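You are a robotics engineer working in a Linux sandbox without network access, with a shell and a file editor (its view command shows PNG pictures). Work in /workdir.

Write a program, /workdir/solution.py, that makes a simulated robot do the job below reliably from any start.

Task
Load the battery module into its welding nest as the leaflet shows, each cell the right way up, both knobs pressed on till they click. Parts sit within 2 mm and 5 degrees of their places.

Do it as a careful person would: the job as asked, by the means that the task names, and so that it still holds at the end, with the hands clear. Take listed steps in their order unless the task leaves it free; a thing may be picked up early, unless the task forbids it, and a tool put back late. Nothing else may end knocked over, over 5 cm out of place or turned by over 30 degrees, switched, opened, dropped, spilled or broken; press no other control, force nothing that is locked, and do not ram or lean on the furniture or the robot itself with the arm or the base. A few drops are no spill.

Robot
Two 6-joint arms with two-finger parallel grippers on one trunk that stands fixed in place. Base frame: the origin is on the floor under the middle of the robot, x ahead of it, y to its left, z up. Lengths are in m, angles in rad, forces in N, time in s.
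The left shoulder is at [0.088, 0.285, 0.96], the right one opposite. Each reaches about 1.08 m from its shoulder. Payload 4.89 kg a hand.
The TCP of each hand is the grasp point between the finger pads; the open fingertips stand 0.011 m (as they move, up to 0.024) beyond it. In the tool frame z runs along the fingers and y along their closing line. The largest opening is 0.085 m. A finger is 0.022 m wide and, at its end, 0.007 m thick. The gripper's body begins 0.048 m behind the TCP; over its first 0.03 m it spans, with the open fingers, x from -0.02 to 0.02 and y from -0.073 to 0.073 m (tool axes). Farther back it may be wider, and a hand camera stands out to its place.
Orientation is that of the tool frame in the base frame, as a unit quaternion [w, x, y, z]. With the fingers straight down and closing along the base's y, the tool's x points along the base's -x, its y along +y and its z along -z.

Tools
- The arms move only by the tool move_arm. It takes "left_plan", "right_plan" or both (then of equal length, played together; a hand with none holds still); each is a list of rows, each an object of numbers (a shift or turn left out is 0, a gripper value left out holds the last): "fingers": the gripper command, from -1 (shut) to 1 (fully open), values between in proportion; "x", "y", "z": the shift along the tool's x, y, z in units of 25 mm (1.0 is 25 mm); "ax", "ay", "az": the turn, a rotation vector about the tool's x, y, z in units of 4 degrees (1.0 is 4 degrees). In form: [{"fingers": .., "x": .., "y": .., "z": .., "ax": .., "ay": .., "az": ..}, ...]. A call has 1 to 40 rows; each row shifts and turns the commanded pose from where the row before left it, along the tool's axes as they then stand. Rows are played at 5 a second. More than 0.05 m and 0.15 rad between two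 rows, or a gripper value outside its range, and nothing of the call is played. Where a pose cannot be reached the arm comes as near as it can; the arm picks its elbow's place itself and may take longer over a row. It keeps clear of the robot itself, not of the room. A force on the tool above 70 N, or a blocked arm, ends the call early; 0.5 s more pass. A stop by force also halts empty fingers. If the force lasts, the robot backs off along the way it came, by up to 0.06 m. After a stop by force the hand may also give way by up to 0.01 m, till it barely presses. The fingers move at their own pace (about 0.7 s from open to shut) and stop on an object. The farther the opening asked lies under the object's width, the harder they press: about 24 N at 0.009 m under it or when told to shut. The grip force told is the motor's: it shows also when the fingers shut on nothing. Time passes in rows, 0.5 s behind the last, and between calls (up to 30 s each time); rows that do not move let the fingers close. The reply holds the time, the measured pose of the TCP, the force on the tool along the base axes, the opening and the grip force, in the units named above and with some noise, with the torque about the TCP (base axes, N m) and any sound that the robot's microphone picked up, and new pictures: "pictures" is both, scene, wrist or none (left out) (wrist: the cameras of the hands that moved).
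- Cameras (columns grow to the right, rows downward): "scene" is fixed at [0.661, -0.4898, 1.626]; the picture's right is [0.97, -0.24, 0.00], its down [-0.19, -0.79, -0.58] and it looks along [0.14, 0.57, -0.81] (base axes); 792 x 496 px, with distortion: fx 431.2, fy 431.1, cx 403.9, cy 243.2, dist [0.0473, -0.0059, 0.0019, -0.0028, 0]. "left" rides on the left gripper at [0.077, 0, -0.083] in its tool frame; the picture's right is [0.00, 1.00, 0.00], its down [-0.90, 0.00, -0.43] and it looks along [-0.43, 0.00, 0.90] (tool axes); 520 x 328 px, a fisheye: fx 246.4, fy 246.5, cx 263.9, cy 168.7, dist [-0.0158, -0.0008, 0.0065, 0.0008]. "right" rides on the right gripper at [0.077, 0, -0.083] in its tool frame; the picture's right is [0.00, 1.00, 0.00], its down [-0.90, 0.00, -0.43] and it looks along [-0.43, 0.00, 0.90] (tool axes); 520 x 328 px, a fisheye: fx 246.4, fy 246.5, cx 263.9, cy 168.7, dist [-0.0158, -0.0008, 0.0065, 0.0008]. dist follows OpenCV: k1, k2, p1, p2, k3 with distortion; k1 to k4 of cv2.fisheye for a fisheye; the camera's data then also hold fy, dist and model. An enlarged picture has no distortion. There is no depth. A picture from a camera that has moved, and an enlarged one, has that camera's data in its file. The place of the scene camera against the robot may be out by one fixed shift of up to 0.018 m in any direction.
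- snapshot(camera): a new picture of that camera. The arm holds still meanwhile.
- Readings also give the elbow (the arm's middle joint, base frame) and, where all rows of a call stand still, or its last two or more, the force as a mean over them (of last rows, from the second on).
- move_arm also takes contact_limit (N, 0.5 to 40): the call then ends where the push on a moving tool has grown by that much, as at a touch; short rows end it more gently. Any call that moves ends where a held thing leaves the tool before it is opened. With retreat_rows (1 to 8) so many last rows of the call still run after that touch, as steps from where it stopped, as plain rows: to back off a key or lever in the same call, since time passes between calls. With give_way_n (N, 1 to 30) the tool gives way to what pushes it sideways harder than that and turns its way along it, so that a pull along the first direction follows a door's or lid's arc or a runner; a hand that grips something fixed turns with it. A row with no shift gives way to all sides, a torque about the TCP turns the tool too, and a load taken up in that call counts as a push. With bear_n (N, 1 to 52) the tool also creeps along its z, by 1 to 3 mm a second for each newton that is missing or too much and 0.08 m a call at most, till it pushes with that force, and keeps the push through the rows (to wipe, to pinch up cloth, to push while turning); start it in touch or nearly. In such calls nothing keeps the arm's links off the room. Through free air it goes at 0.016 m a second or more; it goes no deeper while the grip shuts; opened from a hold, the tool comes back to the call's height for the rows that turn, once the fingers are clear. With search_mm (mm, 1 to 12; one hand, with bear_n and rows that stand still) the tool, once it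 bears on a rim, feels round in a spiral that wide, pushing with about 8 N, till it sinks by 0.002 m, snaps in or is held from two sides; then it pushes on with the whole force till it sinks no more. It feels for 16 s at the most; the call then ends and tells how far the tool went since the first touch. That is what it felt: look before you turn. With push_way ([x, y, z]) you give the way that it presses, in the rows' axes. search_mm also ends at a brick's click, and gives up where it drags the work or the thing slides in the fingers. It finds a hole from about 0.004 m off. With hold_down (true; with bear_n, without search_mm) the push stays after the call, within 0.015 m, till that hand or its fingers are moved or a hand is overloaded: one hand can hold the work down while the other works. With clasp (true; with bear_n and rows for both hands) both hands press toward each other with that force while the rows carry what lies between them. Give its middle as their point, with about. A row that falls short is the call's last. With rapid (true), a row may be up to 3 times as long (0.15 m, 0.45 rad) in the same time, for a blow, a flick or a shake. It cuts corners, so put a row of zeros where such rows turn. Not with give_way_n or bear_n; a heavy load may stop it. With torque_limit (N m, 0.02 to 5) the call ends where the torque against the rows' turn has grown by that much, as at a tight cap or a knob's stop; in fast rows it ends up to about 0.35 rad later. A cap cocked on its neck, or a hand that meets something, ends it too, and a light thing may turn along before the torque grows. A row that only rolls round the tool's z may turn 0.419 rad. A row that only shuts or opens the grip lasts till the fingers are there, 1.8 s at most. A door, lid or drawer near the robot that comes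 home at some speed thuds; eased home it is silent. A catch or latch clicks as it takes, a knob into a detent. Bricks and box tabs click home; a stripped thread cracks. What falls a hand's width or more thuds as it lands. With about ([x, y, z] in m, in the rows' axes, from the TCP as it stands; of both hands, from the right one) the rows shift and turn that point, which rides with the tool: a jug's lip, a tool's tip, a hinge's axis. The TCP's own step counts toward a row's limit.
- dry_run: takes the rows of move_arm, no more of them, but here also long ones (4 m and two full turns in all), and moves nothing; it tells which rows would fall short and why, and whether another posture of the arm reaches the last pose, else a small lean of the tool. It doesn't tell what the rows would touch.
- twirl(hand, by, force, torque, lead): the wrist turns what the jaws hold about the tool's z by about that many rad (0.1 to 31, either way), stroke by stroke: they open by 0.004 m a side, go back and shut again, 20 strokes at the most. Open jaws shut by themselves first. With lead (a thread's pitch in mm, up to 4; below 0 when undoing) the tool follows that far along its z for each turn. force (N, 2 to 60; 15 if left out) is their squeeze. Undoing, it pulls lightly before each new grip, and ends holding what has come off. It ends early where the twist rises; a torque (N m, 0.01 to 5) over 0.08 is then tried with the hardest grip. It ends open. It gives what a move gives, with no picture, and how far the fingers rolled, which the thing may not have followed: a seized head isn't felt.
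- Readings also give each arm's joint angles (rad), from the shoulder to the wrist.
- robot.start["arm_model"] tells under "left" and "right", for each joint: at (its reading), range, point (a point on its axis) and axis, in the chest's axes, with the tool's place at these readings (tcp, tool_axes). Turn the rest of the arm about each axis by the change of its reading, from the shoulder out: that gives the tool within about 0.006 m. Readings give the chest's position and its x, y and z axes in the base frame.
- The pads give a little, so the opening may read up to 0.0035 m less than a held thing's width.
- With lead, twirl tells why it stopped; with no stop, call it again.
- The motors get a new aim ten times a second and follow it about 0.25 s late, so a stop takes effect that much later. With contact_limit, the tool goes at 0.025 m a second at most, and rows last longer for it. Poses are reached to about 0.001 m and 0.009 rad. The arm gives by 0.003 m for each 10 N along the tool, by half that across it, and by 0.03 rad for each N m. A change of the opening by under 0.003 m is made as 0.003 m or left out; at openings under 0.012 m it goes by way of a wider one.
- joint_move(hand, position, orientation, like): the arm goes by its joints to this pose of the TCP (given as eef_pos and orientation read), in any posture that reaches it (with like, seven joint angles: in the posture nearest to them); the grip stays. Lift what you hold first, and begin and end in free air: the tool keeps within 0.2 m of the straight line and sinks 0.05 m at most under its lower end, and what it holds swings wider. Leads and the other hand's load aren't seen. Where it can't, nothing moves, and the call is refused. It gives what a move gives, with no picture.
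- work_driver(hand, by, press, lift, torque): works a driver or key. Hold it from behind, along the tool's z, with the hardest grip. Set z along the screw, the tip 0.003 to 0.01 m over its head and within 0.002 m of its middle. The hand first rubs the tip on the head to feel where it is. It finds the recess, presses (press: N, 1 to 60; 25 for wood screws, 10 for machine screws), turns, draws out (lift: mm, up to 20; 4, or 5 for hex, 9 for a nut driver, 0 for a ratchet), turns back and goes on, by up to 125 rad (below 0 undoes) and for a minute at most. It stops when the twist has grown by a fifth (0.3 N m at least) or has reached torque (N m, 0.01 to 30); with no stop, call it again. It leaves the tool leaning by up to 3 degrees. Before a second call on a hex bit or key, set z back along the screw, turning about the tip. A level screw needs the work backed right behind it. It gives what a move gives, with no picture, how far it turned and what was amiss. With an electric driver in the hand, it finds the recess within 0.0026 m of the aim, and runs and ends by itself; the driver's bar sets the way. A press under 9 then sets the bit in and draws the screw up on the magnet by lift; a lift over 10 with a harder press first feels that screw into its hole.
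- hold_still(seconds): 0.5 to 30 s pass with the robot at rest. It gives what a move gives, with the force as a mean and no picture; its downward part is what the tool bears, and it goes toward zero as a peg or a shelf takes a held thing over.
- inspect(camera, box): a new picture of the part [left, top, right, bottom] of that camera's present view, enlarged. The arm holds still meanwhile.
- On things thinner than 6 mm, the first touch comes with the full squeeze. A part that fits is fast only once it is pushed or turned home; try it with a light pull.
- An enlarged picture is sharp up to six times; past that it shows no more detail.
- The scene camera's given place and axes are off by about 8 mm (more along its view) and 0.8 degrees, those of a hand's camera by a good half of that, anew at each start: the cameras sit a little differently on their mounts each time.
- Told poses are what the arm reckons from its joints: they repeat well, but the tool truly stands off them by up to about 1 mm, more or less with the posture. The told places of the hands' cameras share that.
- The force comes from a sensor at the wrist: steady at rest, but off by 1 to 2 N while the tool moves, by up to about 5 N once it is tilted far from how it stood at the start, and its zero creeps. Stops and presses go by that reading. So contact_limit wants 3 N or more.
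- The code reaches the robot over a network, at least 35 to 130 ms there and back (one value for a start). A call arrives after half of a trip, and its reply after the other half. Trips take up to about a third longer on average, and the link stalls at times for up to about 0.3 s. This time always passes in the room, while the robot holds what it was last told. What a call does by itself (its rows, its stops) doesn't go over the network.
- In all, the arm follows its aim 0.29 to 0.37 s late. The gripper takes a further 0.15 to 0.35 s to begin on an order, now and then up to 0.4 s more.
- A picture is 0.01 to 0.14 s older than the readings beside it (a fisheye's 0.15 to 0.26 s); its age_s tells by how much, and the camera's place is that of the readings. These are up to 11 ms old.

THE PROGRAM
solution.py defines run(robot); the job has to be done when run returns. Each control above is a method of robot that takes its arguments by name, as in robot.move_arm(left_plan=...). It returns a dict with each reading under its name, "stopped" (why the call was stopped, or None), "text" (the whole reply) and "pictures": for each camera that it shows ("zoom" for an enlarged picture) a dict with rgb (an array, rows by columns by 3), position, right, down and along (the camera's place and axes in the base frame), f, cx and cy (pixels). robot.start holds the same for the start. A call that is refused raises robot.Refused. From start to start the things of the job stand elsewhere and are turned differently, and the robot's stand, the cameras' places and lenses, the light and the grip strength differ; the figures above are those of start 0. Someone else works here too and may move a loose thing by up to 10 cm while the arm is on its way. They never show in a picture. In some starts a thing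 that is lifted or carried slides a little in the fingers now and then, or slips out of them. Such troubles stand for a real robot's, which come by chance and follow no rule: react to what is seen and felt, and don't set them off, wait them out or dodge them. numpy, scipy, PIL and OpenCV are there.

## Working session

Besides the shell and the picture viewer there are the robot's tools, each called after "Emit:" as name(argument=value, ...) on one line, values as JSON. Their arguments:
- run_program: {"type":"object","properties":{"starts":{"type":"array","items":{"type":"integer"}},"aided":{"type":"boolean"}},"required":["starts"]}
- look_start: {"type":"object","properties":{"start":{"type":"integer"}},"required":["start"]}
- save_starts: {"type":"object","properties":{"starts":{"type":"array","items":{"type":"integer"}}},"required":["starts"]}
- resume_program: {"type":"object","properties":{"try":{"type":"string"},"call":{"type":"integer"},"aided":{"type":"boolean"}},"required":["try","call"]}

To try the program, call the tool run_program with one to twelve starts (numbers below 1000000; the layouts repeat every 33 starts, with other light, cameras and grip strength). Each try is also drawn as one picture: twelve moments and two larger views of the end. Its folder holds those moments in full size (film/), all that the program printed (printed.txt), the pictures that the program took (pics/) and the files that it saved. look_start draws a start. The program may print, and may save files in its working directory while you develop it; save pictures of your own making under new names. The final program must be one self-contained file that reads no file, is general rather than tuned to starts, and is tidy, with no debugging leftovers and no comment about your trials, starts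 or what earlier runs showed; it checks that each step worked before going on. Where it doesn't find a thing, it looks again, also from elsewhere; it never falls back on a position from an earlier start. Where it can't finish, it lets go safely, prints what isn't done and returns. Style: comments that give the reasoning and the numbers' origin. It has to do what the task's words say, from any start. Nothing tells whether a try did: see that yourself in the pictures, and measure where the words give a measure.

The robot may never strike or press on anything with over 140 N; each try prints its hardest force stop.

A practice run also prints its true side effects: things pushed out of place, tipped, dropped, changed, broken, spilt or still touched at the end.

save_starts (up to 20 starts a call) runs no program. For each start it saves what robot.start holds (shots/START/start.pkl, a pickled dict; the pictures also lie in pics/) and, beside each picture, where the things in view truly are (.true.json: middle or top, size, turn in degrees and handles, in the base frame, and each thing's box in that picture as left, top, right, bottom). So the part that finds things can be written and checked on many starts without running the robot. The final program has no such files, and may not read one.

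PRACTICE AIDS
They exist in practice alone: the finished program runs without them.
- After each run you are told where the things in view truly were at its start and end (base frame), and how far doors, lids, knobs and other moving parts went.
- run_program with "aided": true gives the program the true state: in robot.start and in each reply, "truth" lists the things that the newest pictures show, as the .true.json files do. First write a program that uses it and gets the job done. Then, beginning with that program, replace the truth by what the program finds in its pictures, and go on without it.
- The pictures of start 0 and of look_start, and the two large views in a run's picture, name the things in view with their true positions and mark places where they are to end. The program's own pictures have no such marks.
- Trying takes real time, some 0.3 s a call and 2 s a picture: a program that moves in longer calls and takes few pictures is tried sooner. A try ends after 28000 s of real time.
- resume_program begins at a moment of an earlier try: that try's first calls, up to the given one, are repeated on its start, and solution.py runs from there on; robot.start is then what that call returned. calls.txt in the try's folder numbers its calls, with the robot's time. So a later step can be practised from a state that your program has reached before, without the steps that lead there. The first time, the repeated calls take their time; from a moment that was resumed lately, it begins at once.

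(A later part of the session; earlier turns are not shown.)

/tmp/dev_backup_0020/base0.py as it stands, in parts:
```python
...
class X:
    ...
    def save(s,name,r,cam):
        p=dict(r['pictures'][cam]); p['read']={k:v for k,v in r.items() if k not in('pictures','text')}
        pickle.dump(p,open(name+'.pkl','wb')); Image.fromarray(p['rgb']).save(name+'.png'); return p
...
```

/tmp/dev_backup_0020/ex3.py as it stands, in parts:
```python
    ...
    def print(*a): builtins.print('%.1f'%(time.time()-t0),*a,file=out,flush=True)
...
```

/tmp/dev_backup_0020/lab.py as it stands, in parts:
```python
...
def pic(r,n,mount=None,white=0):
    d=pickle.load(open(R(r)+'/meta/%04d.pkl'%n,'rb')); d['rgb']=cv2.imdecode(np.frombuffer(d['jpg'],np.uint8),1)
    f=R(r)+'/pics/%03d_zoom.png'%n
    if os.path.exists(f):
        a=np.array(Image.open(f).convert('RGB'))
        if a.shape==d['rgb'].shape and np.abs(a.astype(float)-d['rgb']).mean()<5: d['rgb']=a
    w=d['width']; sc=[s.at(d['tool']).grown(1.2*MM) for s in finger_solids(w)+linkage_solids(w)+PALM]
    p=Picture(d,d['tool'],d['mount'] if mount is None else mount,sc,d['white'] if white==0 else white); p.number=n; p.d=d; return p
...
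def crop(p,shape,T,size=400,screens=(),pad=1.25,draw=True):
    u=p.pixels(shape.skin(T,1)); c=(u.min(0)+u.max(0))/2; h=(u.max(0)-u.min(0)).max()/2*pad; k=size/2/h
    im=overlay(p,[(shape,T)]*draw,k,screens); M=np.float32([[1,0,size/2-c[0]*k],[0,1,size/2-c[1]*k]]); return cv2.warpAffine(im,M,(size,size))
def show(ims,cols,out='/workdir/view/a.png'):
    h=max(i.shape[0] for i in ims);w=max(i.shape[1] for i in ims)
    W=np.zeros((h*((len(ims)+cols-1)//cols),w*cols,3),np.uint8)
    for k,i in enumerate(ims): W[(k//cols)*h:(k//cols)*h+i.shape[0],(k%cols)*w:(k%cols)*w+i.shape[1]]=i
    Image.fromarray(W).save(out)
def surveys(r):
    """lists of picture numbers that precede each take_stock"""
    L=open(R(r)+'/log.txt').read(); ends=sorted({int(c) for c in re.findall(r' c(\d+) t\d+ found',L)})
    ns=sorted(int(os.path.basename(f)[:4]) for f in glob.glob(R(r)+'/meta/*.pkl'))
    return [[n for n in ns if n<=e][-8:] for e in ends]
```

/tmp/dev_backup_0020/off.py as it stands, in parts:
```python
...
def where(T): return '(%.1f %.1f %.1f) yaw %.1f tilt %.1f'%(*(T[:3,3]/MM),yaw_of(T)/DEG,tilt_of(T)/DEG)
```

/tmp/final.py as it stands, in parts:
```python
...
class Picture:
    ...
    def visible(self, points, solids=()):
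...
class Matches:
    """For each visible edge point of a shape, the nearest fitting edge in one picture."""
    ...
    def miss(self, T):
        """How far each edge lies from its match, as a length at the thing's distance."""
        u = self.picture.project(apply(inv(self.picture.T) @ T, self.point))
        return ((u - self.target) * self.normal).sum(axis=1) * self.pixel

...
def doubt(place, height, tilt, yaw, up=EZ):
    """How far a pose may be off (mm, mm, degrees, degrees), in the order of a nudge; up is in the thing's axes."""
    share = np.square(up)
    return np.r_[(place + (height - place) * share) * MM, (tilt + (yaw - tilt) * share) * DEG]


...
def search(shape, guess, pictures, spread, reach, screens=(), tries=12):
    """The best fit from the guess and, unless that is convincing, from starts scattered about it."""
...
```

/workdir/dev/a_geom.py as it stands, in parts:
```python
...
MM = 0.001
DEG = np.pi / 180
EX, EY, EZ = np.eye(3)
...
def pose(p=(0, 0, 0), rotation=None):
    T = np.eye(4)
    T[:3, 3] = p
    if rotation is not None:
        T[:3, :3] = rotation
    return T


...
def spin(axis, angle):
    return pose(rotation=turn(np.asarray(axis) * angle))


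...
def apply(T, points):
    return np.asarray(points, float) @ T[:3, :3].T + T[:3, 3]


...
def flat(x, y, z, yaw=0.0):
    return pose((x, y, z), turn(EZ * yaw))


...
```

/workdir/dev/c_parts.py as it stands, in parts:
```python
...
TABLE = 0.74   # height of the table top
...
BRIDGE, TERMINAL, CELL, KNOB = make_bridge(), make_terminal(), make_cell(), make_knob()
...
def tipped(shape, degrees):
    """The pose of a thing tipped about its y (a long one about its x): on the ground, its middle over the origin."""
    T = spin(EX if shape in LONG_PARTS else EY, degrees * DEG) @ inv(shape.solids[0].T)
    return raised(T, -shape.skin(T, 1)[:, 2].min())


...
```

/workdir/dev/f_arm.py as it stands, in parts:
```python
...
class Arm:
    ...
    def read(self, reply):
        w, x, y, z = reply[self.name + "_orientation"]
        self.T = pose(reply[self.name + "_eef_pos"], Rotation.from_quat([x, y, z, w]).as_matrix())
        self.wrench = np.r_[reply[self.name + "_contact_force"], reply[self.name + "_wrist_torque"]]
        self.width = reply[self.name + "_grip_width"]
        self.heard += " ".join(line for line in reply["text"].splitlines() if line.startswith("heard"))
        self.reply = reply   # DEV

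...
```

View /workdir/runs/037_start112/film.png

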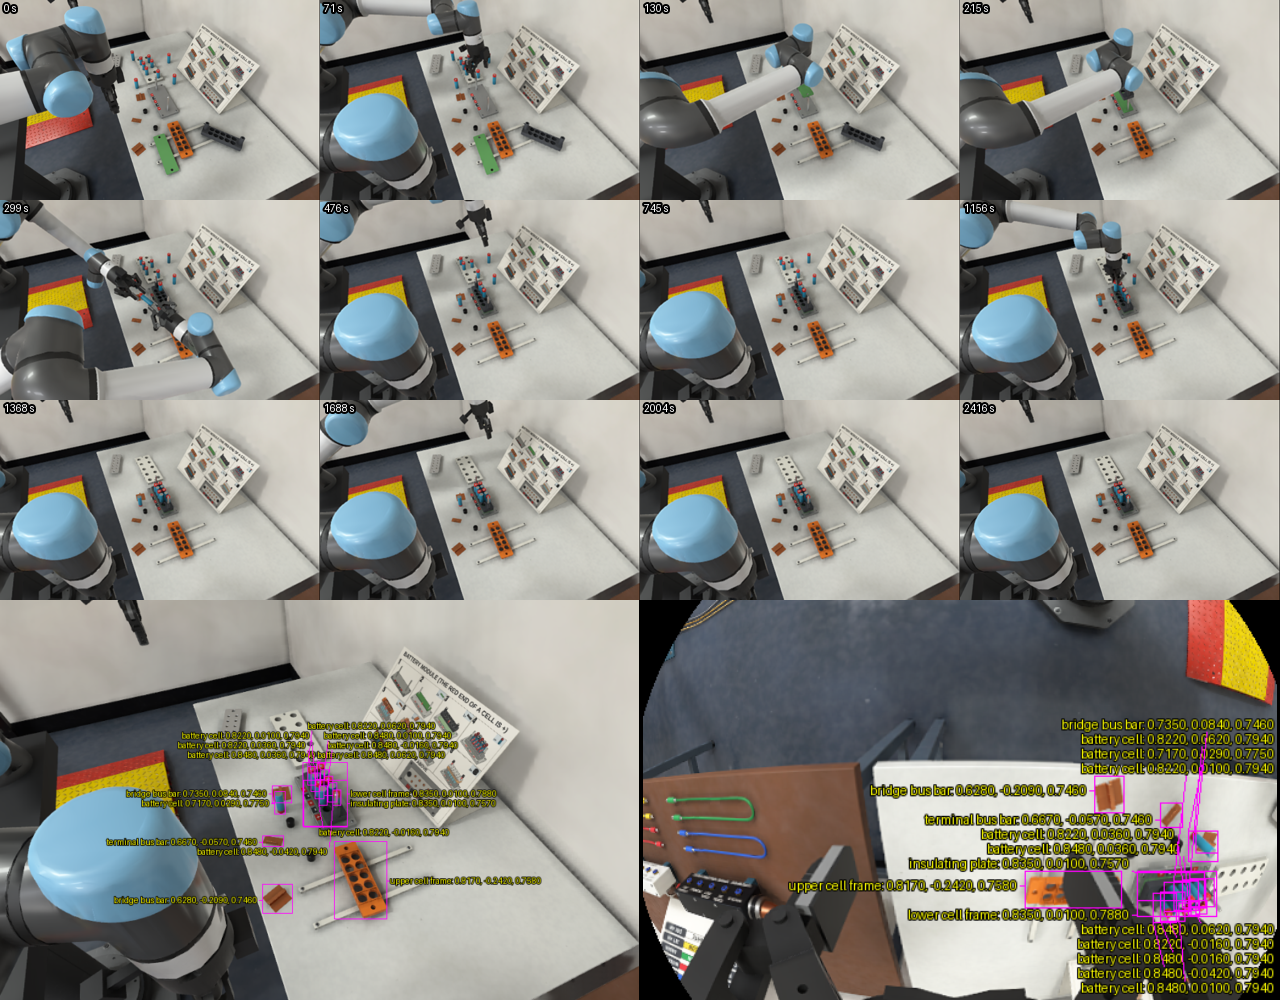

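```bash
cd /workdir; export OPENBLAS_NUM_THREADS=1; sed -n 60,100p dev/lab.py; cat dev/fake.py | head -50; cat > /tmp/d1.py <<'E'
exec(open('/workdir/dev/lab.py').read())
r='037_start112'
S=surveys(r); print(S[:4])
T=flat(0.717,0.029,TABLE)@tipped(CELL,180)
ims=[]
for k in S[2]+S[3]+S[4]:
    p=pic(r,k); pts=apply(T,CELL.edges[:,:3])
    if p.visible(pts).mean()>0.5:
        f=search(CELL,T,[p],doubt(5,2,3,1),5.5*MM,(),10); print(k,'%.2f %.2f'%(f.score,f.merit),where(f.T)); ims.append(crop(p,CELL,f.T,300))
show(ims,4)
E
python3 /tmp/d1.py
```

```text
# offline: a Job on saved things, with a robot that only integrates rows
import sys, os, pickle, time
os.makedirs('/tmp/off',exist_ok=True); os.chdir('/tmp/off')
for f in 'a_geom b_shape c_parts d_vision e_finding f_arm g_plan h_hands i_job z_dev'.split(): exec(compile(open(f'/workdir/dev/{f}.py').read(),f,'exec'))
np.set_printoptions(precision=2,suppress=True,linewidth=160)
class Fake:
    Refused=RuntimeError
    def __init__(s,n=2): s.start=pickle.load(open(f'/workdir/shots/{n}/start.pkl','rb'))
def job_for(n):
    j=Job(Fake(n)); j.bench.front=0.586
    j.bench.things=[Thing(_SHAPES[a],T,s) for a,T,s in pickle.load(open(f'/workdir/dev/things{n}.pkl','rb'))]
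    j.places=places([1,0,1,0,1])
    for a in j.arms: a.T=a.home; a.nest=j.bench.nest
    return j
def job_from(path):
    j=Job(Fake()); restore(j,pickle.load(open(path,'rb')))
    return j
def dry(j,verbose=True):
    out=[]
    for p in j.places:
        for k in range(9):
            if p.thing: break
            t=time.time()
            if not j.bench.of(p.shape,'loose'): out.append(p.name+' MISSING'); p.thing=True; break
            m=next(filter(None,j.planner.moves(p)),None)
            if not m:
                out.append(p.name+' NO WAY '+where(j.bench.of(p.shape,'loose')[0].T)); th=j.bench.of(p.shape,'loose')[0]; th.T=j.bench.nest@p.T; th.state='placed'; p.thing=th; break
            thing,a,b,pl=m; st=[a,b]
            line=' || '.join(s.arm.name[0]+' '+grip_text(s)[(0 if i==0 or a.arm is not b.arm else grip_text(s).index('head')):] for i,s in enumerate(st))+' %.1fs'%(time.time()-t)
            if not pl: out.append('DETOUR %s at %s: %s -> %s %s'%(thing.shape.name,p.name,where(thing.T),where(b.T),line)); thing.T=toppled(thing.shape,b.T); thing.safe=True; continue
            if verbose or a.cost+b.cost+a.grip.cost>5.5: out.append(p.name[:14].ljust(14)+' '+line)
            if a.arm is not b.arm:
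                e=meeting(a.arm,b.arm,p.shape,a.grip,b.grip,j.bench.solids())
                if not e: out.append('   NO MEETING '+p.name)
            thing.T=j.bench.nest@p.T; thing.state='placed'; p.thing=thing
        else: out.append(p.name+' LOOP')
    print('\n'.join(out)); return out
if __name__=='__main__' and sys.argv[0].endswith('fake.py'):
    for n in sys.argv[1:]: print('==',n); t=time.time(); dry(job_for(int(n)) if n.isdigit() else job_from('/workdir/'+n),False); print('%.0fs'%(time.time()-t))
[[13, 15, 17, 19, 22, 24, 26, 28], [144, 146, 148, 150, 153, 155, 157, 159], [193, 195, 197, 199, 202, 204, 206, 208], [215, 217, 219, 221, 224, 226, 228, 230]]
208 0.43 0.43 (717.6 28.8 810.0) yaw -180.0 tilt 179.9
221 0.55 0.55 (716.8 27.9 809.9) yaw -180.0 tilt 179.2
230 0.43 0.43 (716.7 28.5 810.0) yaw -180.0 tilt 179.3
239 0.49 0.49 (716.9 27.7 810.0) yaw 180.0 tilt 178.3
248 0.63 0.63 (716.4 28.3 810.1) yaw -180.0 tilt 178.8
```

View /workdir/view/a.png

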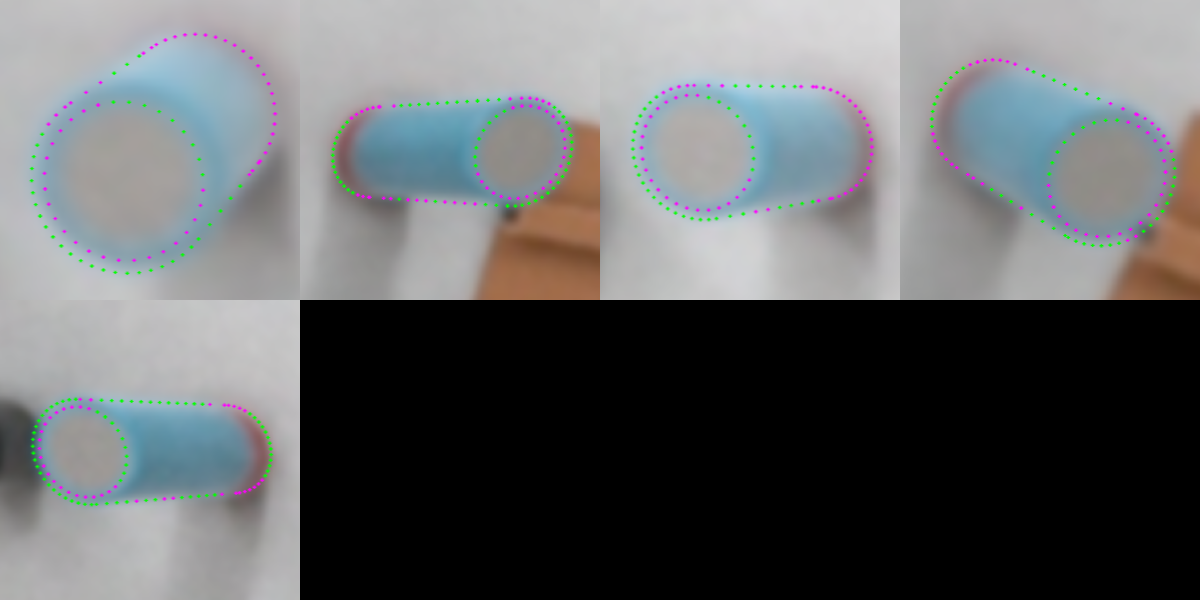

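```bash
cd /workdir; grep -av "^ *[0-9]* c[0-9]* t[0-9]*    " runs/037_start118/log.txt | sed -n '/MISHAP/,$p' | grep -a "MISHAP\|set down\|fetch\|fit sight\|tilt \(9\|8\|17\|18\)[0-9]\.[0-9] score" | grep -av "tilt 0.[0-9] \(left\|pics\)" | cut -c1-190 | head -30; echo; grep -av "^ *[0-9]* c[0-9]* t[0-9]*    " runs/037_start117/log.txt | sed -n '/MISHAP the bridge/,$p' | grep -av "found \(knob\|welding\)" | cut -c1-190 | head -60
```

```text
 522 c124 t293 MISHAP the battery cell slipped out of the fingers
 554 c142 t316 found battery cell (744.1 9.0 749.3) yaw 63.5 tilt 88.3 score 0.56 merit 0.53 sure inf
 585 c142 t316 fetch battery cell (744.1 9.0 749.3) yaw 63.5 tilt 88.3 left G(-16 -0 10) pitch -37 heading -117 open 33 gap 0.0 cost 0.20+0.51
 599 c144 t345 fit sight battery cell score 0.96 merit 0.96 n 130 moved [0.7 -1.0 1.0 | 1.45 0.91 0.00] err [1.0 0.2 0.8 | 0.24 0.50 3.00] (745.5 9.6 748.6) yaw 64.4 tilt 89.2 pics [144]
 602 c144 t345 fetch battery cell (745.5 9.6 748.6) yaw 64.4 tilt 89.2 left G(-19 -0 10) pitch -36 heading -118 open 33 gap 0.0 cost 1.20+0.18
 605 c146 t349 fit sight battery cell score 0.96 merit 0.96 n 132 moved [0.2 0.0 0.1 | 0.07 -0.11 0.00] err [1.0 0.2 0.7 | 0.24 0.51 3.00] (745.4 9.6 748.4) yaw 64.1 tilt 89.1 pics [146]
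 611 c149 t358 MISHAP the battery cell slipped out of the fingers
 646 c167 t386 found battery cell (721.1 -23.5 751.1) yaw -123.5 tilt 91.5 score 0.80 merit 0.80 sure inf
 750 c185 t424 found battery cell (719.8 -25.1 752.7) yaw -123.0 tilt 90.3 score 0.73 merit 0.69 sure inf
 770 c185 t424 fetch battery cell (719.8 -25.1 752.7) yaw -123.0 tilt 90.3 right G(-16 -0 40) pitch -35 heading -123 open 33 gap 0.0 cost 0.20+0.70
 786 c188 t455 fit sight battery cell score 0.65 merit 0.65 n 124 moved [-5.1 2.6 5.0 | 3.38 8.75 -0.01] err [2.0 0.3 1.4 | 0.30 1.09 3.00] (720.4 -19.4 757.8) yaw -124.3 tilt 99.0 pics [188
 788 c190 t458 fit sight battery cell score 0.98 merit 0.98 n 132 moved [-3.5 0.0 -2.8 | -0.18 1.95 -0.00] err [1.0 0.2 0.7 | 0.23 0.55 3.00] (719.1 -21.2 761.7) yaw -124.6 tilt 101.0 pics [
 795 c193 t467 set down (716.0 40.0 810.0) yaw -60.4 tilt 180.0 right G(-16 -0 40) pitch 55 heading -60 open 33 gap 0.0 cost 0.20+0.71
 810 c199 t482 fit sight battery cell score 0.75 merit 0.75 n 96 moved [-1.4 -0.8 0.1 | 0.09 0.09 -0.01] err [0.2 0.2 0.5 | 0.24 0.22 4.00] (716.0 41.6 809.9) yaw -60.4 tilt 179.9 pics [199]
 871 c223 t546 fetch battery cell (782.6 116.7 740.0) yaw 0.0 tilt 0.3 right G(3 0 82) pitch -10 heading -120 open 33 gap 0.0 cost 0.16+0.20
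 878 c228 t557 MISHAP the battery cell slipped out of the fingers
 923 c245 t578 found battery cell (763.9 103.3 749.0) yaw 167.3 tilt 91.9 score 0.64 merit 0.64 sure inf
1095 c267 t640 found battery cell (762.4 104.9 750.4) yaw 19.5 tilt 88.9 score 0.79 merit 0.79 sure inf
1222 c285 t696 found battery cell (762.4 104.9 750.4) yaw 19.5 tilt 88.9 score 0.79 merit 0.79 sure inf
1355 c303 t748 found battery cell (761.6 105.0 749.5) yaw 157.4 tilt 95.2 score 0.75 merit 0.75 sure inf
1457 c303 t748 fetch battery cell (761.6 105.0 749.5) yaw 157.4 tilt 95.2 left G(-19 -0 10) pitch -30 heading 166 open 33 gap 0.0 cost 1.20+0.55
1471 c305 t780 fit sight battery cell score 0.87 merit 0.87 n 132 moved [-1.2 0.4 2.2 | 0.23 -5.19 -0.83] err [0.4 0.2 0.3 | 0.24 0.24 0.30] (763.9 104.8 750.4) yaw 166.3 tilt 90.0 pics [305
1477 c308 t790 set down (716.0 40.0 810.0) yaw -120.4 tilt 180.0 left G(-19 -0 10) pitch 55 heading -120 open 33 gap 0.0 cost 1.20+0.26
1485 c314 t800 fit sight battery cell score 0.35 merit 0.35 n 96 moved [-1.4 1.1 0.0 | -0.09 0.00 -0.00] err [0.4 0.2 0.5 | 0.24 0.29 4.00] (715.8 41.7 810.0) yaw -120.4 tilt 179.9 pics [314
1485 c314 t800 MISHAP the battery cell is no longer where it was
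2029 c428 t1108 fetch battery cell (827.8 183.2 740.0) yaw -0.0 tilt 0.0 right G(9 0 82) pitch -30 heading -135 open 33 gap 0.0 cost 1.44+0.31
2085 c449 t1156 MISHAP the battery cell slipped out of the fingers
2626 c579 t1494 MISHAP no battery cell was found
3034 c655 t1687 MISHAP no battery cell was found
3424 c731 t1906 MISHAP no battery cell was found

1198 c415 t956 MISHAP the bridge bus bar slipped out of the fingers
1223 c433 t983 found bridge bus bar (754.9 28.5 740.0) yaw 9.8 tilt 0.0 score 0.99 merit 0.99 sure 0.22
1223 c433 t983 found bridge bus bar (673.1 10.8 739.9) yaw 90.2 tilt 0.0 score 0.90 merit 0.90 sure 0.17
1224 c433 t983 === checkpoint left bridge bus bar
1237 c433 t983 fetch bridge bus bar (676.3 10.2 739.7) yaw 90.2 tilt 0.1 left G(-0 2 29) pitch -5 heading -180 open 18 gap 0.0 cost 0.04+0.31
1244 c435 t998 fit sight bridge bus bar score 1.00 merit 1.00 n 97 moved [0.6 2.0 -0.1 | 0.04 0.02 0.10] err [0.1 0.2 0.5 | 0.28 0.28 0.29] (674.3 10.8 739.6) yaw 90.3 tilt 0.1 pics [435]
1249 c438 t1007 put left bridge bus bar left G(-0 1 29) pitch -5 heading -180 open 18 gap 1.5 cost 0.00+0.38
1252 c440 t1009 fit stack stack score 0.91 merit 0.58 n 406 moved [-0.4 0.3 -0.2 | -0.00 0.00 -0.13] err [0.1 0.1 0.3 | 0.05 0.05 0.09] (835.3 10.1 755.5) yaw -89.9 tilt 0.0 pics [440]
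1255 c442 t1012 fit stack stack score 0.81 merit 0.48 n 378 moved [-0.3 0.1 -0.2 | 0.00 -0.00 -0.02] err [0.1 0.1 0.3 | 0.05 0.05 0.09] (835.2 10.1 755.6) yaw -89.8 tilt 0.0 pics [442]
1258 c444 t1016 bar height 1.3 [ 0.1   0.3  -0.4  -0.04  0.   -0.02]
1258 c444 t1016 bar height 1.3 [ 0.1   0.3  -0.4  -0.04  0.   -0.02]
1260 c447 t1018 fit seated bridge bus bar score 1.00 merit 0.93 n 79 moved [-0.3 -0.6 -0.8 | -0.18 -0.07 -0.11] err [0.1 0.4 0.6 | 0.69 0.75 0.38] (834.5 49.4 828.8) yaw -89.9 tilt 0.2 pics 
1260 c447 t1018 === checkpoint middle bridge bus bar
1262 c447 t1018 fetch bridge bus bar (754.6 27.3 739.9) yaw 9.9 tilt 0.0 left G(4 0 28) pitch -15 heading -170 open 56 gap 0.0 cost 2.36+0.20
1265 c449 t1022 fit sight bridge bus bar score 1.00 merit 1.00 n 90 moved [1.3 0.8 -0.3 | -0.01 0.00 -0.37] err [0.3 0.1 0.5 | 0.28 0.26 0.34] (755.8 28.2 739.7) yaw 9.6 tilt 0.0 pics [449]
1270 c452 t1032 put middle bridge bus bar left G(5 0 29) pitch -15 heading 90 open 56 gap 1.5 cost 0.00+0.74
1275 c454 t1036 fit stack stack score 0.74 merit 0.28 n 134 moved [-0.7 0.1 -0.2 | -0.00 0.00 -0.05] err [0.3 0.2 0.6 | 0.05 0.05 0.15] (835.2 10.4 755.6) yaw -89.8 tilt 0.0 pics [454]
1278 c456 t1039 fit stack stack score 0.46 merit 0.17 n 126 moved [-0.4 0.3 -0.5 | -0.00 0.00 -0.18] err [0.4 0.2 0.6 | 0.05 0.05 0.14] (835.3 10.2 755.3) yaw -90.0 tilt 0.0 pics [456]
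1281 c457 t1041 MISHAP the bridge bus bar slipped out of the fingers
1325 c475 t1065 found bridge bus bar (836.2 84.1 840.9) yaw -178.6 tilt 178.9 score 0.65 merit 0.65 sure inf
1380 c493 t1109 found bridge bus bar (836.7 17.3 841.2) yaw 179.8 tilt 179.9 score 0.84 merit 0.82 sure inf
1444 c511 t1153 found bridge bus bar (833.2 17.2 840.4) yaw -179.8 tilt 178.7 score 0.73 merit 0.72 sure inf
1497 c529 t1199 found bridge bus bar (833.2 17.2 840.4) yaw -179.8 tilt 178.7 score 0.73 merit 0.72 sure inf
1497 c529 t1199 === checkpoint middle bridge bus bar
1520 c531 t1232 fit side bridge bus bar score 0.80 merit 0.70 n 66 moved [1.2 8.8 -0.0 | 0.80 -1.67 0.54] err [1.8 0.2 2.5 | 1.32 1.18 0.67] (832.0 26.0 840.4) yaw 179.7 tilt 178.9 pics [531
1520 c531 t1232 certainty inf
1524 c531 t1232 fetch bridge bus bar (832.0 26.0 840.4) yaw 179.7 tilt 178.9 left G(-11 0 -14) pitch -45 heading -179 open 60 gap 0.0 cost 1.32+0.93
1528 c533 t1237 fit sight bridge bus bar score 0.61 merit 0.54 n 69 moved [6.1 0.7 2.4 | -0.59 -3.86 0.21] err [2.5 0.8 2.0 | 1.28 1.16 1.25] (825.9 26.7 838.0) yaw 179.5 tilt 175.7 pics [53
1535 c536 t1244 MISHAP the fingers met something on the way to the bridge bus bar
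1582 c554 t1267 found bridge bus bar (836.8 18.1 841.0) yaw 179.8 tilt 179.7 score 0.85 merit 0.83 sure inf
1631 c572 t1311 found bridge bus bar (834.9 17.5 840.9) yaw -179.6 tilt 179.4 score 0.63 merit 0.61 sure inf
1700 c590 t1356 found bridge bus bar (836.3 -23.9 841.2) yaw -179.1 tilt 179.1 score 0.73 merit 0.71 sure inf
1753 c608 t1405 found bridge bus bar (835.0 17.2 840.6) yaw 179.6 tilt 178.7 score 0.76 merit 0.74 sure inf
1753 c608 t1405 === checkpoint middle bridge bus bar
1773 c610 t1437 fit side bridge bus bar score 0.81 merit 0.70 n 67 moved [3.0 8.7 0.6 | 0.96 -1.87 -0.00] err [1.7 0.2 2.5 | 1.29 1.20 0.68] (832.0 25.9 840.0) yaw 179.6 tilt 178.8 pics [610
1773 c610 t1437 certainty inf
1776 c610 t1437 fetch bridge bus bar (832.0 25.9 840.0) yaw 179.6 tilt 178.8 left G(-11 0 -14) pitch -46 heading -179 open 60 gap 0.0 cost 1.32+1.06
1779 c612 t1442 fit sight bridge bus bar score 0.59 merit 0.53 n 69 moved [6.2 1.0 2.6 | -0.51 -3.73 -0.01] err [2.6 0.8 2.0 | 1.29 1.16 1.29] (825.8 26.9 837.4) yaw 179.7 tilt 175.7 pics [6
1779 c612 t1442 === checkpoint middle bridge bus bar
1782 c612 t1442 fetch bridge bus bar (825.8 26.9 837.4) yaw 179.7 tilt 175.7 left G(1 -0 -16) pitch -12 heading 180 open 60 gap 0.0 cost 1.20+1.31
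1787 c614 t1448 fit sight bridge bus bar score 0.68 merit 0.64 n 80 moved [-2.6 -0.0 -3.7 | -0.18 -3.62 -0.28] err [1.0 0.5 2.2 | 1.96 1.84 0.77] (828.1 26.9 841.3) yaw 180.0 tilt 172.1 pics
1796 c617 t1455 MISHAP the fingers met something on the way to the bridge bus bar
1837 c635 t1482 found bridge bus bar (835.5 17.1 840.9) yaw 180.0 tilt 179.0 score 0.72 merit 0.70 sure inf
1886 c653 t1523 found bridge bus bar (836.8 83.3 840.9) yaw -178.7 tilt 179.3 score 0.63 merit 0.63 sure inf
1927 c671 t1565 found bridge bus bar (836.8 17.8 841.1) yaw 179.7 tilt 179.6 score 0.84 merit 0.82 sure inf
1976 c689 t1606 found bridge bus bar (835.9 17.6 840.7) yaw 179.9 tilt 178.8 score 0.72 merit 0.70 sure inf
1976 c689 t1606 === checkpoint middle bridge bus bar
1997 c691 t1635 fit side bridge bus bar score 0.81 merit 0.70 n 67 moved [3.6 8.2 0.8 | 1.10 -1.89 0.34] err [1.7 0.2 2.5 | 1.35 1.22 0.68] (832.4 25.8 840.0) yaw 179.5 tilt 178.8 pics [691]
1997 c691 t1635 certainty inf
1999 c691 t1635 fetch bridge bus bar (832.4 25.8 840.0) yaw 179.5 tilt 178.8 left G(11 0 -14) pitch -46 heading -179 open 60 gap 0.0 cost 1.32+1.05
2004 c693 t1640 fit sight bridge bus bar score 0.58 merit 0.51 n 69 moved [6.1 0.6 2.6 | -0.51 -3.76 0.04] err [2.5 0.8 1.9 | 1.37 1.13 1.36] (826.3 26.4 837.4) yaw 179.5 tilt 175.5 pics [69
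2004 c693 t1640 === checkpoint middle bridge bus bar
2007 c693 t1640 fetch bridge bus bar (826.3 26.4 837.4) yaw 179.5 tilt 175.5 left G(1 -0 -16) pitch -12 heading 180 open 60 gap 0.0 cost 1.20+1.30
2012 c695 t1647 fit sight bridge bus bar score 0.66 merit 0.62 n 79 moved [-2.0 0.3 -3.4 | -0.15 -3.45 -0.54] err [1.0 0.5 2.2 | 1.97 1.85 0.76] (828.0 26.7 840.9) yaw -179.9 tilt 172.1 pics
2020 c698 t1654 MISHAP the fingers met something on the way to the bridge bus bar
2060 c716 t1678 found bridge bus bar (836.4 84.1 840.8) yaw -178.6 tilt 178.7 score 0.67 merit 0.67 sure inf
2117 c734 t1721 found bridge bus bar (836.3 17.5 841.2) yaw 179.6 tilt 179.7 score 0.85 merit 0.83 sure inf
2176 c752 t1761 found bridge bus bar (834.6 17.1 840.5) yaw 179.6 tilt 178.9 score 0.80 merit 0.78 sure inf
2232 c770 t1807 found bridge bus bar (834.6 17.1 840.5) yaw 179.6 tilt 178.9 score 0.80 merit 0.78 sure inf
2232 c770 t1807 === checkpoint middle bridge bus bar
```

```bash
cd /workdir; grep -a " c45[2-8] " runs/037_start117/log.txt | cut -c1-420; echo; grep -a " c3\(09\|1[0-4]\) " runs/037_start118/log.txt | cut -c1-250; python3 - <<'E'
from PIL import Image
import glob
fs=['/workdir/runs/037_start117/fits/'+f for f in ('0456_stack.jpg','0531_side.jpg','0533_sight.jpg','0614_sight.jpg')]
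ims=[Image.open(f) for f in fs]
W=Image.new('RGB',(1040,1040))
for i,m in enumerate(ims): W.paste(m,(i%2*520,i//2*520))
W.save('/workdir/view/a.png')
E
```

```text
1270 c452 t1032    l 9r  (751.5 27.4 855.6) err [0.6 -0.1 0.3 | -0.01 0.01 0.09] F [0.1, -0.6, -0.4] M [0.04, -0.02, -0.01] w 48.4 31.8  
1270 c452 t1032 put middle bridge bus bar left G(5 0 29) pitch -15 heading 90 open 56 gap 1.5 cost 0.00+0.74
1274 c453 t1036    l 19r  (835.5 1.6 907.1) err [-0.2 0.3 -0.6 | -0.03 -0.12 -0.46] F [-0.5, -0.7, -0.6] M [0.08, -0.05, 0.03] w 48.4 31.8  
1275 c454 t1036 fit stack stack score 0.74 merit 0.28 n 134 moved [-0.7 0.1 -0.2 | -0.00 0.00 -0.05] err [0.3 0.2 0.6 | 0.05 0.05 0.15] (835.2 10.4 755.6) yaw -89.8 tilt 0.0 pics [454]
1277 c455 t1039    l 9r {'contact_limit': 4} (835.3 2.0 871.0) err [0.1 0.1 0.2 | -0.28 0.20 0.20] F [-0.5, -1.0, -0.5] M [0.14, -0.04, 0.03] w 47.6 26.3  
1278 c456 t1039 fit stack stack score 0.46 merit 0.17 n 126 moved [-0.4 0.3 -0.5 | -0.00 0.00 -0.18] err [0.4 0.2 0.6 | 0.05 0.05 0.14] (835.3 10.2 755.3) yaw -90.0 tilt 0.0 pics [456]
1281 c457 t1041    l 5r {'contact_limit': 4} (842.2 3.0 873.1) err [-0.6 6.9 -7.3 | -0.82 -0.04 0.62] F [18.9, -3.4, 7.5] M [0.14, -0.54, 0.02] w 23.5 11.4 stopped in row 5 (left hand): the held thing left the tool; the commanded pose is now the measured one STOP
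1281 c457 t1041 MISHAP the bridge bus bar slipped out of the fingers
1285 c458 t1045    l 18r  (518.2 448.8 1082.0) err [1.8 -1.2 -2.0 | -0.34 0.92 -0.00] F [0.2, -0.8, 0.1] M [0.12, 0.03, -0.01] w 0.0 25.7  

1480 c309 t796    l 23r  (725.5 56.4 888.4) err [-0.1 0.1 -0.1 | 0.14 -0.11 0.26] F [-2.6, 0.9, -0.2] M [-0.01, -0.27, 0.3] w 20.8 26.7  
1481 c310 t796 fit load battery cell score 0.93 merit 0.87 n 91 moved [0.6 0.0 1.6 | 0.01 -0.49 0.00] err [0.6 0.2 1.1 | 0.28 0.36 0.60] (715.6 39.8 896.4) yaw -120.4 tilt 179.3 pics [310]
1482 c311 t798    l 31r {'contact_limit': 4} (725.7 56.1 869.4) err [64.3 -0.2 -43.5 | -0.10 0.15 -0.12] F [-2.0, 1.4, 2.2] M [0.0, -0.31, 0.3] w 20.8 26.5 stopped in row 6 (left hand): the force on the tool changed by as much as was asked; the comma
1483 c312 t799    l 1r  (725.6 56.1 869.4) err [0.0 0.1 0.0 | -0.10 0.11 0.06] F [-2.6, 1.5, 0.6] M [-0.03, -0.27, 0.33] w 28.0 0.0  
1483 c313 t800    l 3r  (725.7 56.0 889.8) err [0.0 -0.1 0.0 | 0.10 -0.11 -0.06] F [-2.5, 1.4, -0.1] M [-0.09, -0.2, 0.29] w 28.0 0.1  
1485 c314 t800 fit sight battery cell score 0.35 merit 0.35 n 96 moved [-1.4 1.1 0.0 | -0.09 0.00 -0.00] err [0.4 0.2 0.5 | 0.24 0.29 4.00] (715.8 41.7 810.0) yaw -120.4 tilt 179.9 pics [314]
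1485 c314 t800 MISHAP the battery cell is no longer where it was
```

View /workdir/view/a.png

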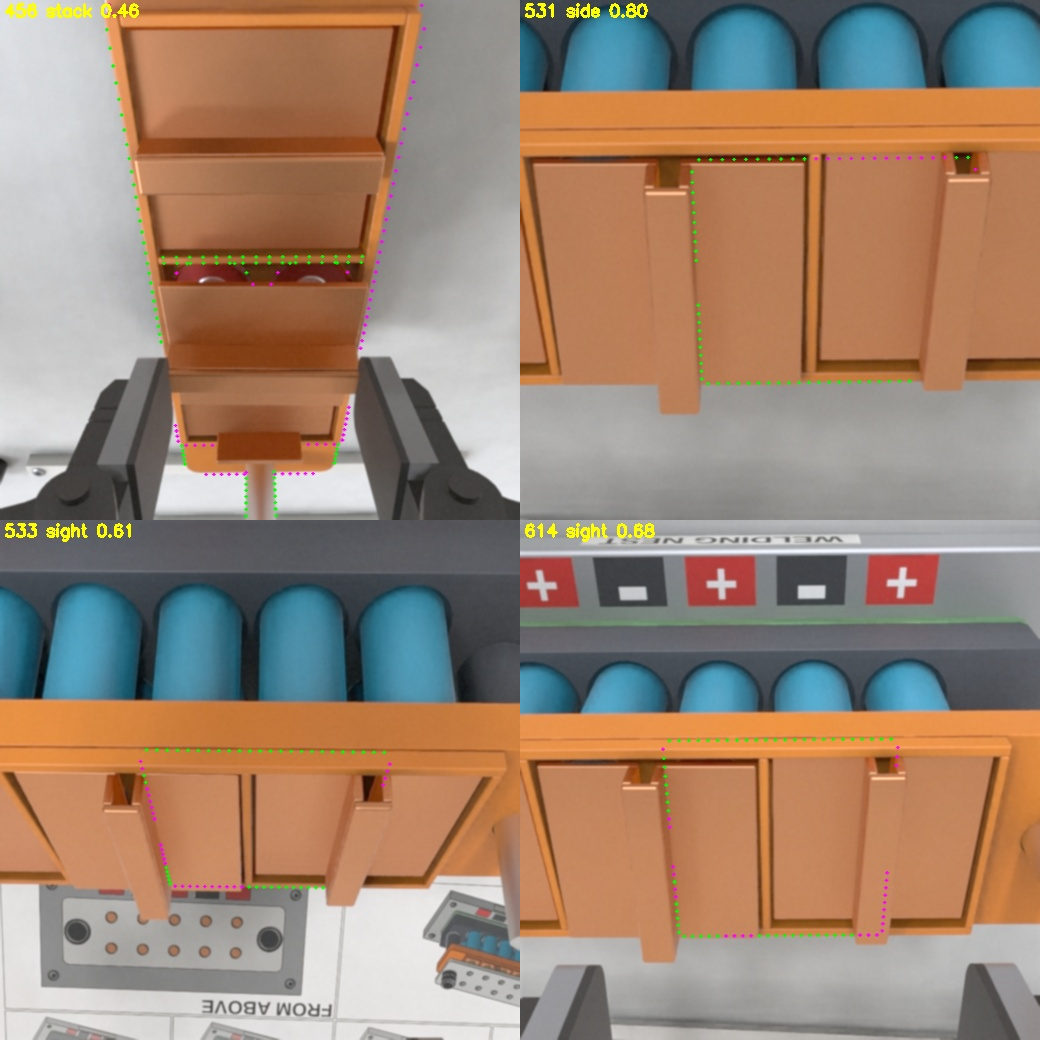

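```bash
cd /workdir; export OPENBLAS_NUM_THREADS=1; python3 - <<'E'
import glob,re,collections
C=collections.Counter()
for f in sorted(glob.glob('/workdir/runs/0[23][0-9]_*/log.txt')):
    if int(f.split('/')[-2][:3])<22: continue
    L=open(f,errors='ignore').read()
    for seg in L.split('=== checkpoint')[1:]:
        m=re.search(r' put ([a-z ]+bar) (left|right) G\S+ \S+ \S+ pitch (\S+) heading (\S+) open (\d+)',seg)
        if m:
            mis=re.search(r'MISHAP (.*)',seg)
            n=len(re.findall('bar height',seg))//2
            C[(m[1].split()[-3],m[5],mis[1] if mis else 'ok', min(n,2))]+=1
for k in sorted(C): print(k,C[k])
E
cat dev/cmp.py | head -20; cat > /tmp/d2.py <<'E'
exec(open('/workdir/dev/lab.py').read())
import collections
# residuals of cell edges in survey views, by edge kind
cases=[('037_start112',2,flat(0.717,0.029,TABLE)@tipped(CELL,180)),('037_start112',3,flat(0.717,0.029,TABLE)@tipped(CELL,180)),('037_start112',2,flat(1.005,0.299,TABLE)),('037_start112',2,flat(0.954,0.107,TABLE))]
r='037_start118'; S=surveys(r)
cases+=[(r,3,flat(0.716,0.041,TABLE)@tipped(CELL,180)),(r,4,flat(0.716,0.041,TABLE)@tipped(CELL,180)),(r,1,None)]
ims=[]
for r,i,T in cases:
    if T is None: T=pose((0.7454,0.0096,0.7505))@spin(EZ,64.1*DEG)@spin(EY,90*DEG)
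    for k in surveys(r)[i]:
        p=pic(r,k); pts=apply(T,CELL.edges[:,:3])
        if p.visible(pts).mean()>0.8:
            f=search(CELL,T,[p],doubt(5,2,3,1,T[2,:3]),5.5*MM,(),10); m=Matches(p,CELL,f.T,2*MM); miss=m.miss(f.T)/m.pixel
            z=m.point[:,2]/MM; rad=np.hypot(*m.point[:,:2].T)/MM
            g={'blueflank':(z>0.9)&(z<58),'redflank':(z>60)&(z<69.2),'redrim':(z>69.2)&(rad>9.5),'button':(z>69.2)&(rad<9.5),'bluerim':(z<0.9)&(rad>9.5),'ring':(z<0.9)&(rad<9.5)}
            print(r[-3:],k,'%.2f px %.2f'%(f.score,m.pixel.mean()/MM),' '.join('%s %d/%d %+.1f±%.1f'%(n,(s&m.found).sum(),s.sum(),np.median(miss[s&m.found]),miss[s&m.found].std()) for n,s in g.items() if (s&m.found).any()))
E
python3 /tmp/d2.py
```

```text
('bridge', '18', 'ok', 1) 97
('bridge', '18', 'ok', 2) 6
('bridge', '18', "the bridge bus bar doesn't go in", 2) 1
('bridge', '56', 'ok', 1) 3
('bridge', '56', 'ok', 2) 1
('bridge', '56', "the bridge bus bar doesn't go in", 2) 1
('bridge', '56', 'the bridge bus bar slipped out of the fingers', 0) 1
('terminal', '12', 'ok', 1) 1
('terminal', '36', 'ok', 1) 49
('terminal', '36', 'ok', 2) 4
('terminal', '36', 'the terminal bus bar slipped out of the fingers', 0) 1
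# compare the last survey state of run folders with the truth of shots/(start mod 33)
exec(open('/workdir/dev/lab.py').read())
import json
def truth(n):
    out=[]
    for f in glob.glob('/workdir/shots/%d/pics/*.true.json'%(n%33)):
        d=json.load(open(f)); d=d if isinstance(d,list) else d.get('things',d)
        for t in d:
            if 'centre' in t and not any(o['name']==t['name'] and np.allclose(o['centre'],t['centre'],atol=.002) for o in out): out.append(t)
    return out
for r in sorted(glob.glob('/workdir/runs/'+sys.argv[1]+'*')):
    n=int(r.split('start')[-1]); f=sorted(glob.glob(r+'/meta/*.state'))
    if not f: print(n,'no state'); continue
    j=job_from(f[0]); worst=(0,''); bad=[]
    for t in truth(n):
        c=[th for th in j.bench.things if th.shape.name==t['name']]
        if not c: bad.append('MISSING '+t['name']); continue
        mid=lambda th:(lambda s:(s.min(0)+s.max(0))/2)(apply(inv(th.T),th.shape.skin(th.T,1)))
        th=min(c,key=lambda th:np.linalg.norm(apply(th.T,mid(th))-t['centre'])); d=np.linalg.norm(apply(th.T,mid(th))-t['centre'])/MM
        worst=max(worst,(d,t['name']))
112 208 0.43 px 0.89 blueflank 12/12 -0.4±0.7 bluerim 26/26 -0.1±0.4 ring 22/32 -1.2±0.9
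112 221 0.55 px 0.88 blueflank 26/26 +0.1±0.7 redrim 20/24 -0.2±0.6 bluerim 24/24 -0.0±0.4 ring 21/32 -1.3±0.7
112 230 0.43 px 0.88 blueflank 18/18 -0.1±0.7 redrim 14/23 -1.8±0.3 bluerim 25/25 -0.1±0.5 ring 24/32 -1.3±0.8
112 204 0.63 px 0.97 blueflank 29/34 +0.4±0.7 redflank 6/6 +0.6±0.5 redrim 25/25 +0.1±0.3 button 20/20 -0.3±0.3 bluerim 23/23 +1.5±0.2
112 206 0.70 px 0.91 blueflank 34/38 +0.4±1.0 redflank 5/5 +0.4±0.3 redrim 15/15 +0.0±0.2 button 20/20 -0.1±0.2 bluerim 23/23 +0.5±0.9
112 206 0.76 px 0.88 blueflank 18/24 +0.2±1.1 redflank 4/4 +0.4±0.3 redrim 25/25 +0.2±0.2 button 20/20 -0.1±0.2 bluerim 19/23 +0.4±0.8
118 176 0.00 px 0.88 
118 185 0.00 px 0.88 
118 236 0.59 px 0.89 blueflank 22/22 +0.1±0.7 redrim 18/23 -0.3±0.5 bluerim 25/25 -0.2±0.3 ring 21/32 -1.2±0.9
118 245 0.63 px 0.87 blueflank 26/26 +0.0±0.6 redrim 21/23 -0.3±0.5 bluerim 25/25 -0.1±0.3 ring 21/32 -1.1±0.8
118 133 0.40 px 1.00 blueflank 58/58 +0.8±0.7 redflank 4/8 -0.4±1.4 redrim 20/24 +0.2±0.6 bluerim 1/24 -0.3±0.0 ring 15/32 -0.2±0.8
118 142 0.49 px 0.97 blueflank 59/60 +0.6±1.1 redflank 8/8 +0.6±0.6 redrim 10/10 +1.8±0.7 button 10/20 +0.2±0.4 bluerim 22/23 +0.3±0.7
```

```bash
cd /workdir; cat dev/regress.py; cat dev/mc3.py; ls dev/bench | wc -l; grep -ac MISHAP runs/0[23][0-9]_*/log.txt | grep -v ":0" | tr '\n' ' ' | sed 's/runs\///g; s/\/log.txt//g'
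```

```text
# offline: refit recorded close looks at small parts; writes name.pkl, compares with another
exec(open('/workdir/dev/lab.py').read())
note=lambda *a:None
def tiltname(T): return round(np.arctan2(-T[2,0],T[2,2])/DEG)
def state_before(r,n):
    s=[f for f in sorted(glob.glob(R(r)+'/meta/*.state')) if int(os.path.basename(f)[:4])<=n]
    return job_from(s[-1]) if s else None
def records(labels,names,runs='0{19,20,21,22}'):
    for f in sorted(glob.glob('/workdir/runs/*/meta/*.fit')):
        r=f.split('/')[3]
        if int(r[:3])<16: continue
        label=os.path.basename(f)[5:-4]
        if label not in labels: continue
        d=pickle.load(open(f,'rb'))
        if d['shape'] in names and d['pics']:
            n=d['pics'][0]; j=state_before(r,n)
            if not j: continue
            sh=_SHAPES[d['shape']]; c=[t for t in j.bench.of(sh,'loose')]
            if not c: continue
            th=min(c,key=lambda t:apart(t.T,d['guess']))
            yield r,n,label,sh,d,pic(r,n),j,th
SMALL=('terminal bus bar','bridge bus bar','knob')
if sys.argv[0].endswith('regress.py'):
    out={}
    for r,n,label,sh,d,p,j,th in records(('sight','side','seated','load'),SMALL):
        sc=j.bench.solids(th)
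        if label=='seated': f=search(sh,d['guess'],[p],doubt(1,5,1.5,1.5),4*MM,sc)
        elif label=='load': f=Fit(sh,d['guess'],[p],doubt(0.4,0.2,0.5,0.5),2*MM,sc)
        else: f=search(sh,d['guess'],[p],Thing(sh,d['guess'],'').spread,5.5*MM,sc)
        out[r,n,label,sh.name]=(f.score,f.merit,f.T,d['guess'])
    pickle.dump(out,open('/tmp/reg_%s.pkl'%sys.argv[1],'wb'))
    old=pickle.load(open('/tmp/reg_%s.pkl'%sys.argv[-1],'rb'))
    for name in SMALL:
        for label in ('sight','side','seated','load'):
            ks=[k for k in out if k[2]==label and k[3]==name and k in old]
            if not ks: continue
            a=np.array([(old[k][0],out[k][0],old[k][1],out[k][1],apart(old[k][2],out[k][2])/MM) for k in ks])
            print(name[:8],label,len(ks),'old',np.percentile(a[:,0],[0,10,50]).round(2),'new',np.percentile(a[:,1],[0,10,50]).round(2),'merit',np.percentile(a[:,2],[0,50]).round(2),np.percentile(a[:,3],[0,50]).round(2),'moved',np.percentile(a[:,4],[50,90,100]).round(2))
# offline: the survey's poses are off by some mm; the close look corrects them. Does the plan hold?
exec(open('/workdir/dev/mc.py').read().split("def mc(")[0])
def run3(n,seed):
    rng=np.random.default_rng(seed); j=job_n(n); truth={}; log=[]; t0=time.time(); worst=0
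    for t in j.bench.loose:
        truth[t]=t.T; T=spin(EZ,rng.normal(0,0.7*DEG))@t.T; T[:3,3]=t.T[:3,3]+np.r_[rng.normal(0,1.3*MM,2),0]; t.T=T
    for p in j.places:
        for k in range(12):
            if p.thing: break
            if not j.bench.of(p.shape,'loose'): p.thing=True; break
            m=next(filter(None,j.planner.moves(p)),None)
            if not m: print(n,seed,'NO WAY',p.name,log,flush=True); return
            thing,a,b,pl=m
            if thing in truth:
                thing.T=truth.pop(thing)
                if a.grip.width and not j.planner.pick(a.arm,a.grip,thing,j.bench.solids(thing)): log.append('regrip '+thing.shape.name[:5]); continue
            if not pl:
                log.append(('detour ' if a.grip.width else 'shove ')+thing.shape.name[:5]+'@'+p.name[:5]); thing.T=toppled(thing.shape,b.T); thing.safe=True; continue
            c=a.cost+b.cost+a.grip.cost
            if c>5.5: log.append('%s %.1f'%(p.name[:9],c))
            thing.T=j.bench.nest@p.T; thing.state='placed'; p.thing=thing
        else: print(n,seed,'LOOP',p.name,log,flush=True); return
    print(n,seed,'ok',log,'%.0fs'%(time.time()-t0),flush=True)
for n in map(int,sys.argv[2:]): run3(n,n+1000*int(sys.argv[1]))
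69
021_start39:1 021_start52:1 021_start57:10 021_start59:8 022_start66:1 022_start68:1 022_start70:10 022_start73:1 027_start76:1 027_start79:5 027_start80:2 027_start81:3 027_start84:2 027_start87:1 027_start89:2 028_start72:1 028_start85:1 028_start90:1 028_start91:1 028_start92:1 028_start93:12 028_start94:8 028_start98:1 035_start90:4 036_start100:8 036_start101:4 036_start102:2 036_start103:3 036_start107:1 036_start109:2 036_start99:1 037_start112:12 037_start115:4 037_start117:11 037_start118:13 
```

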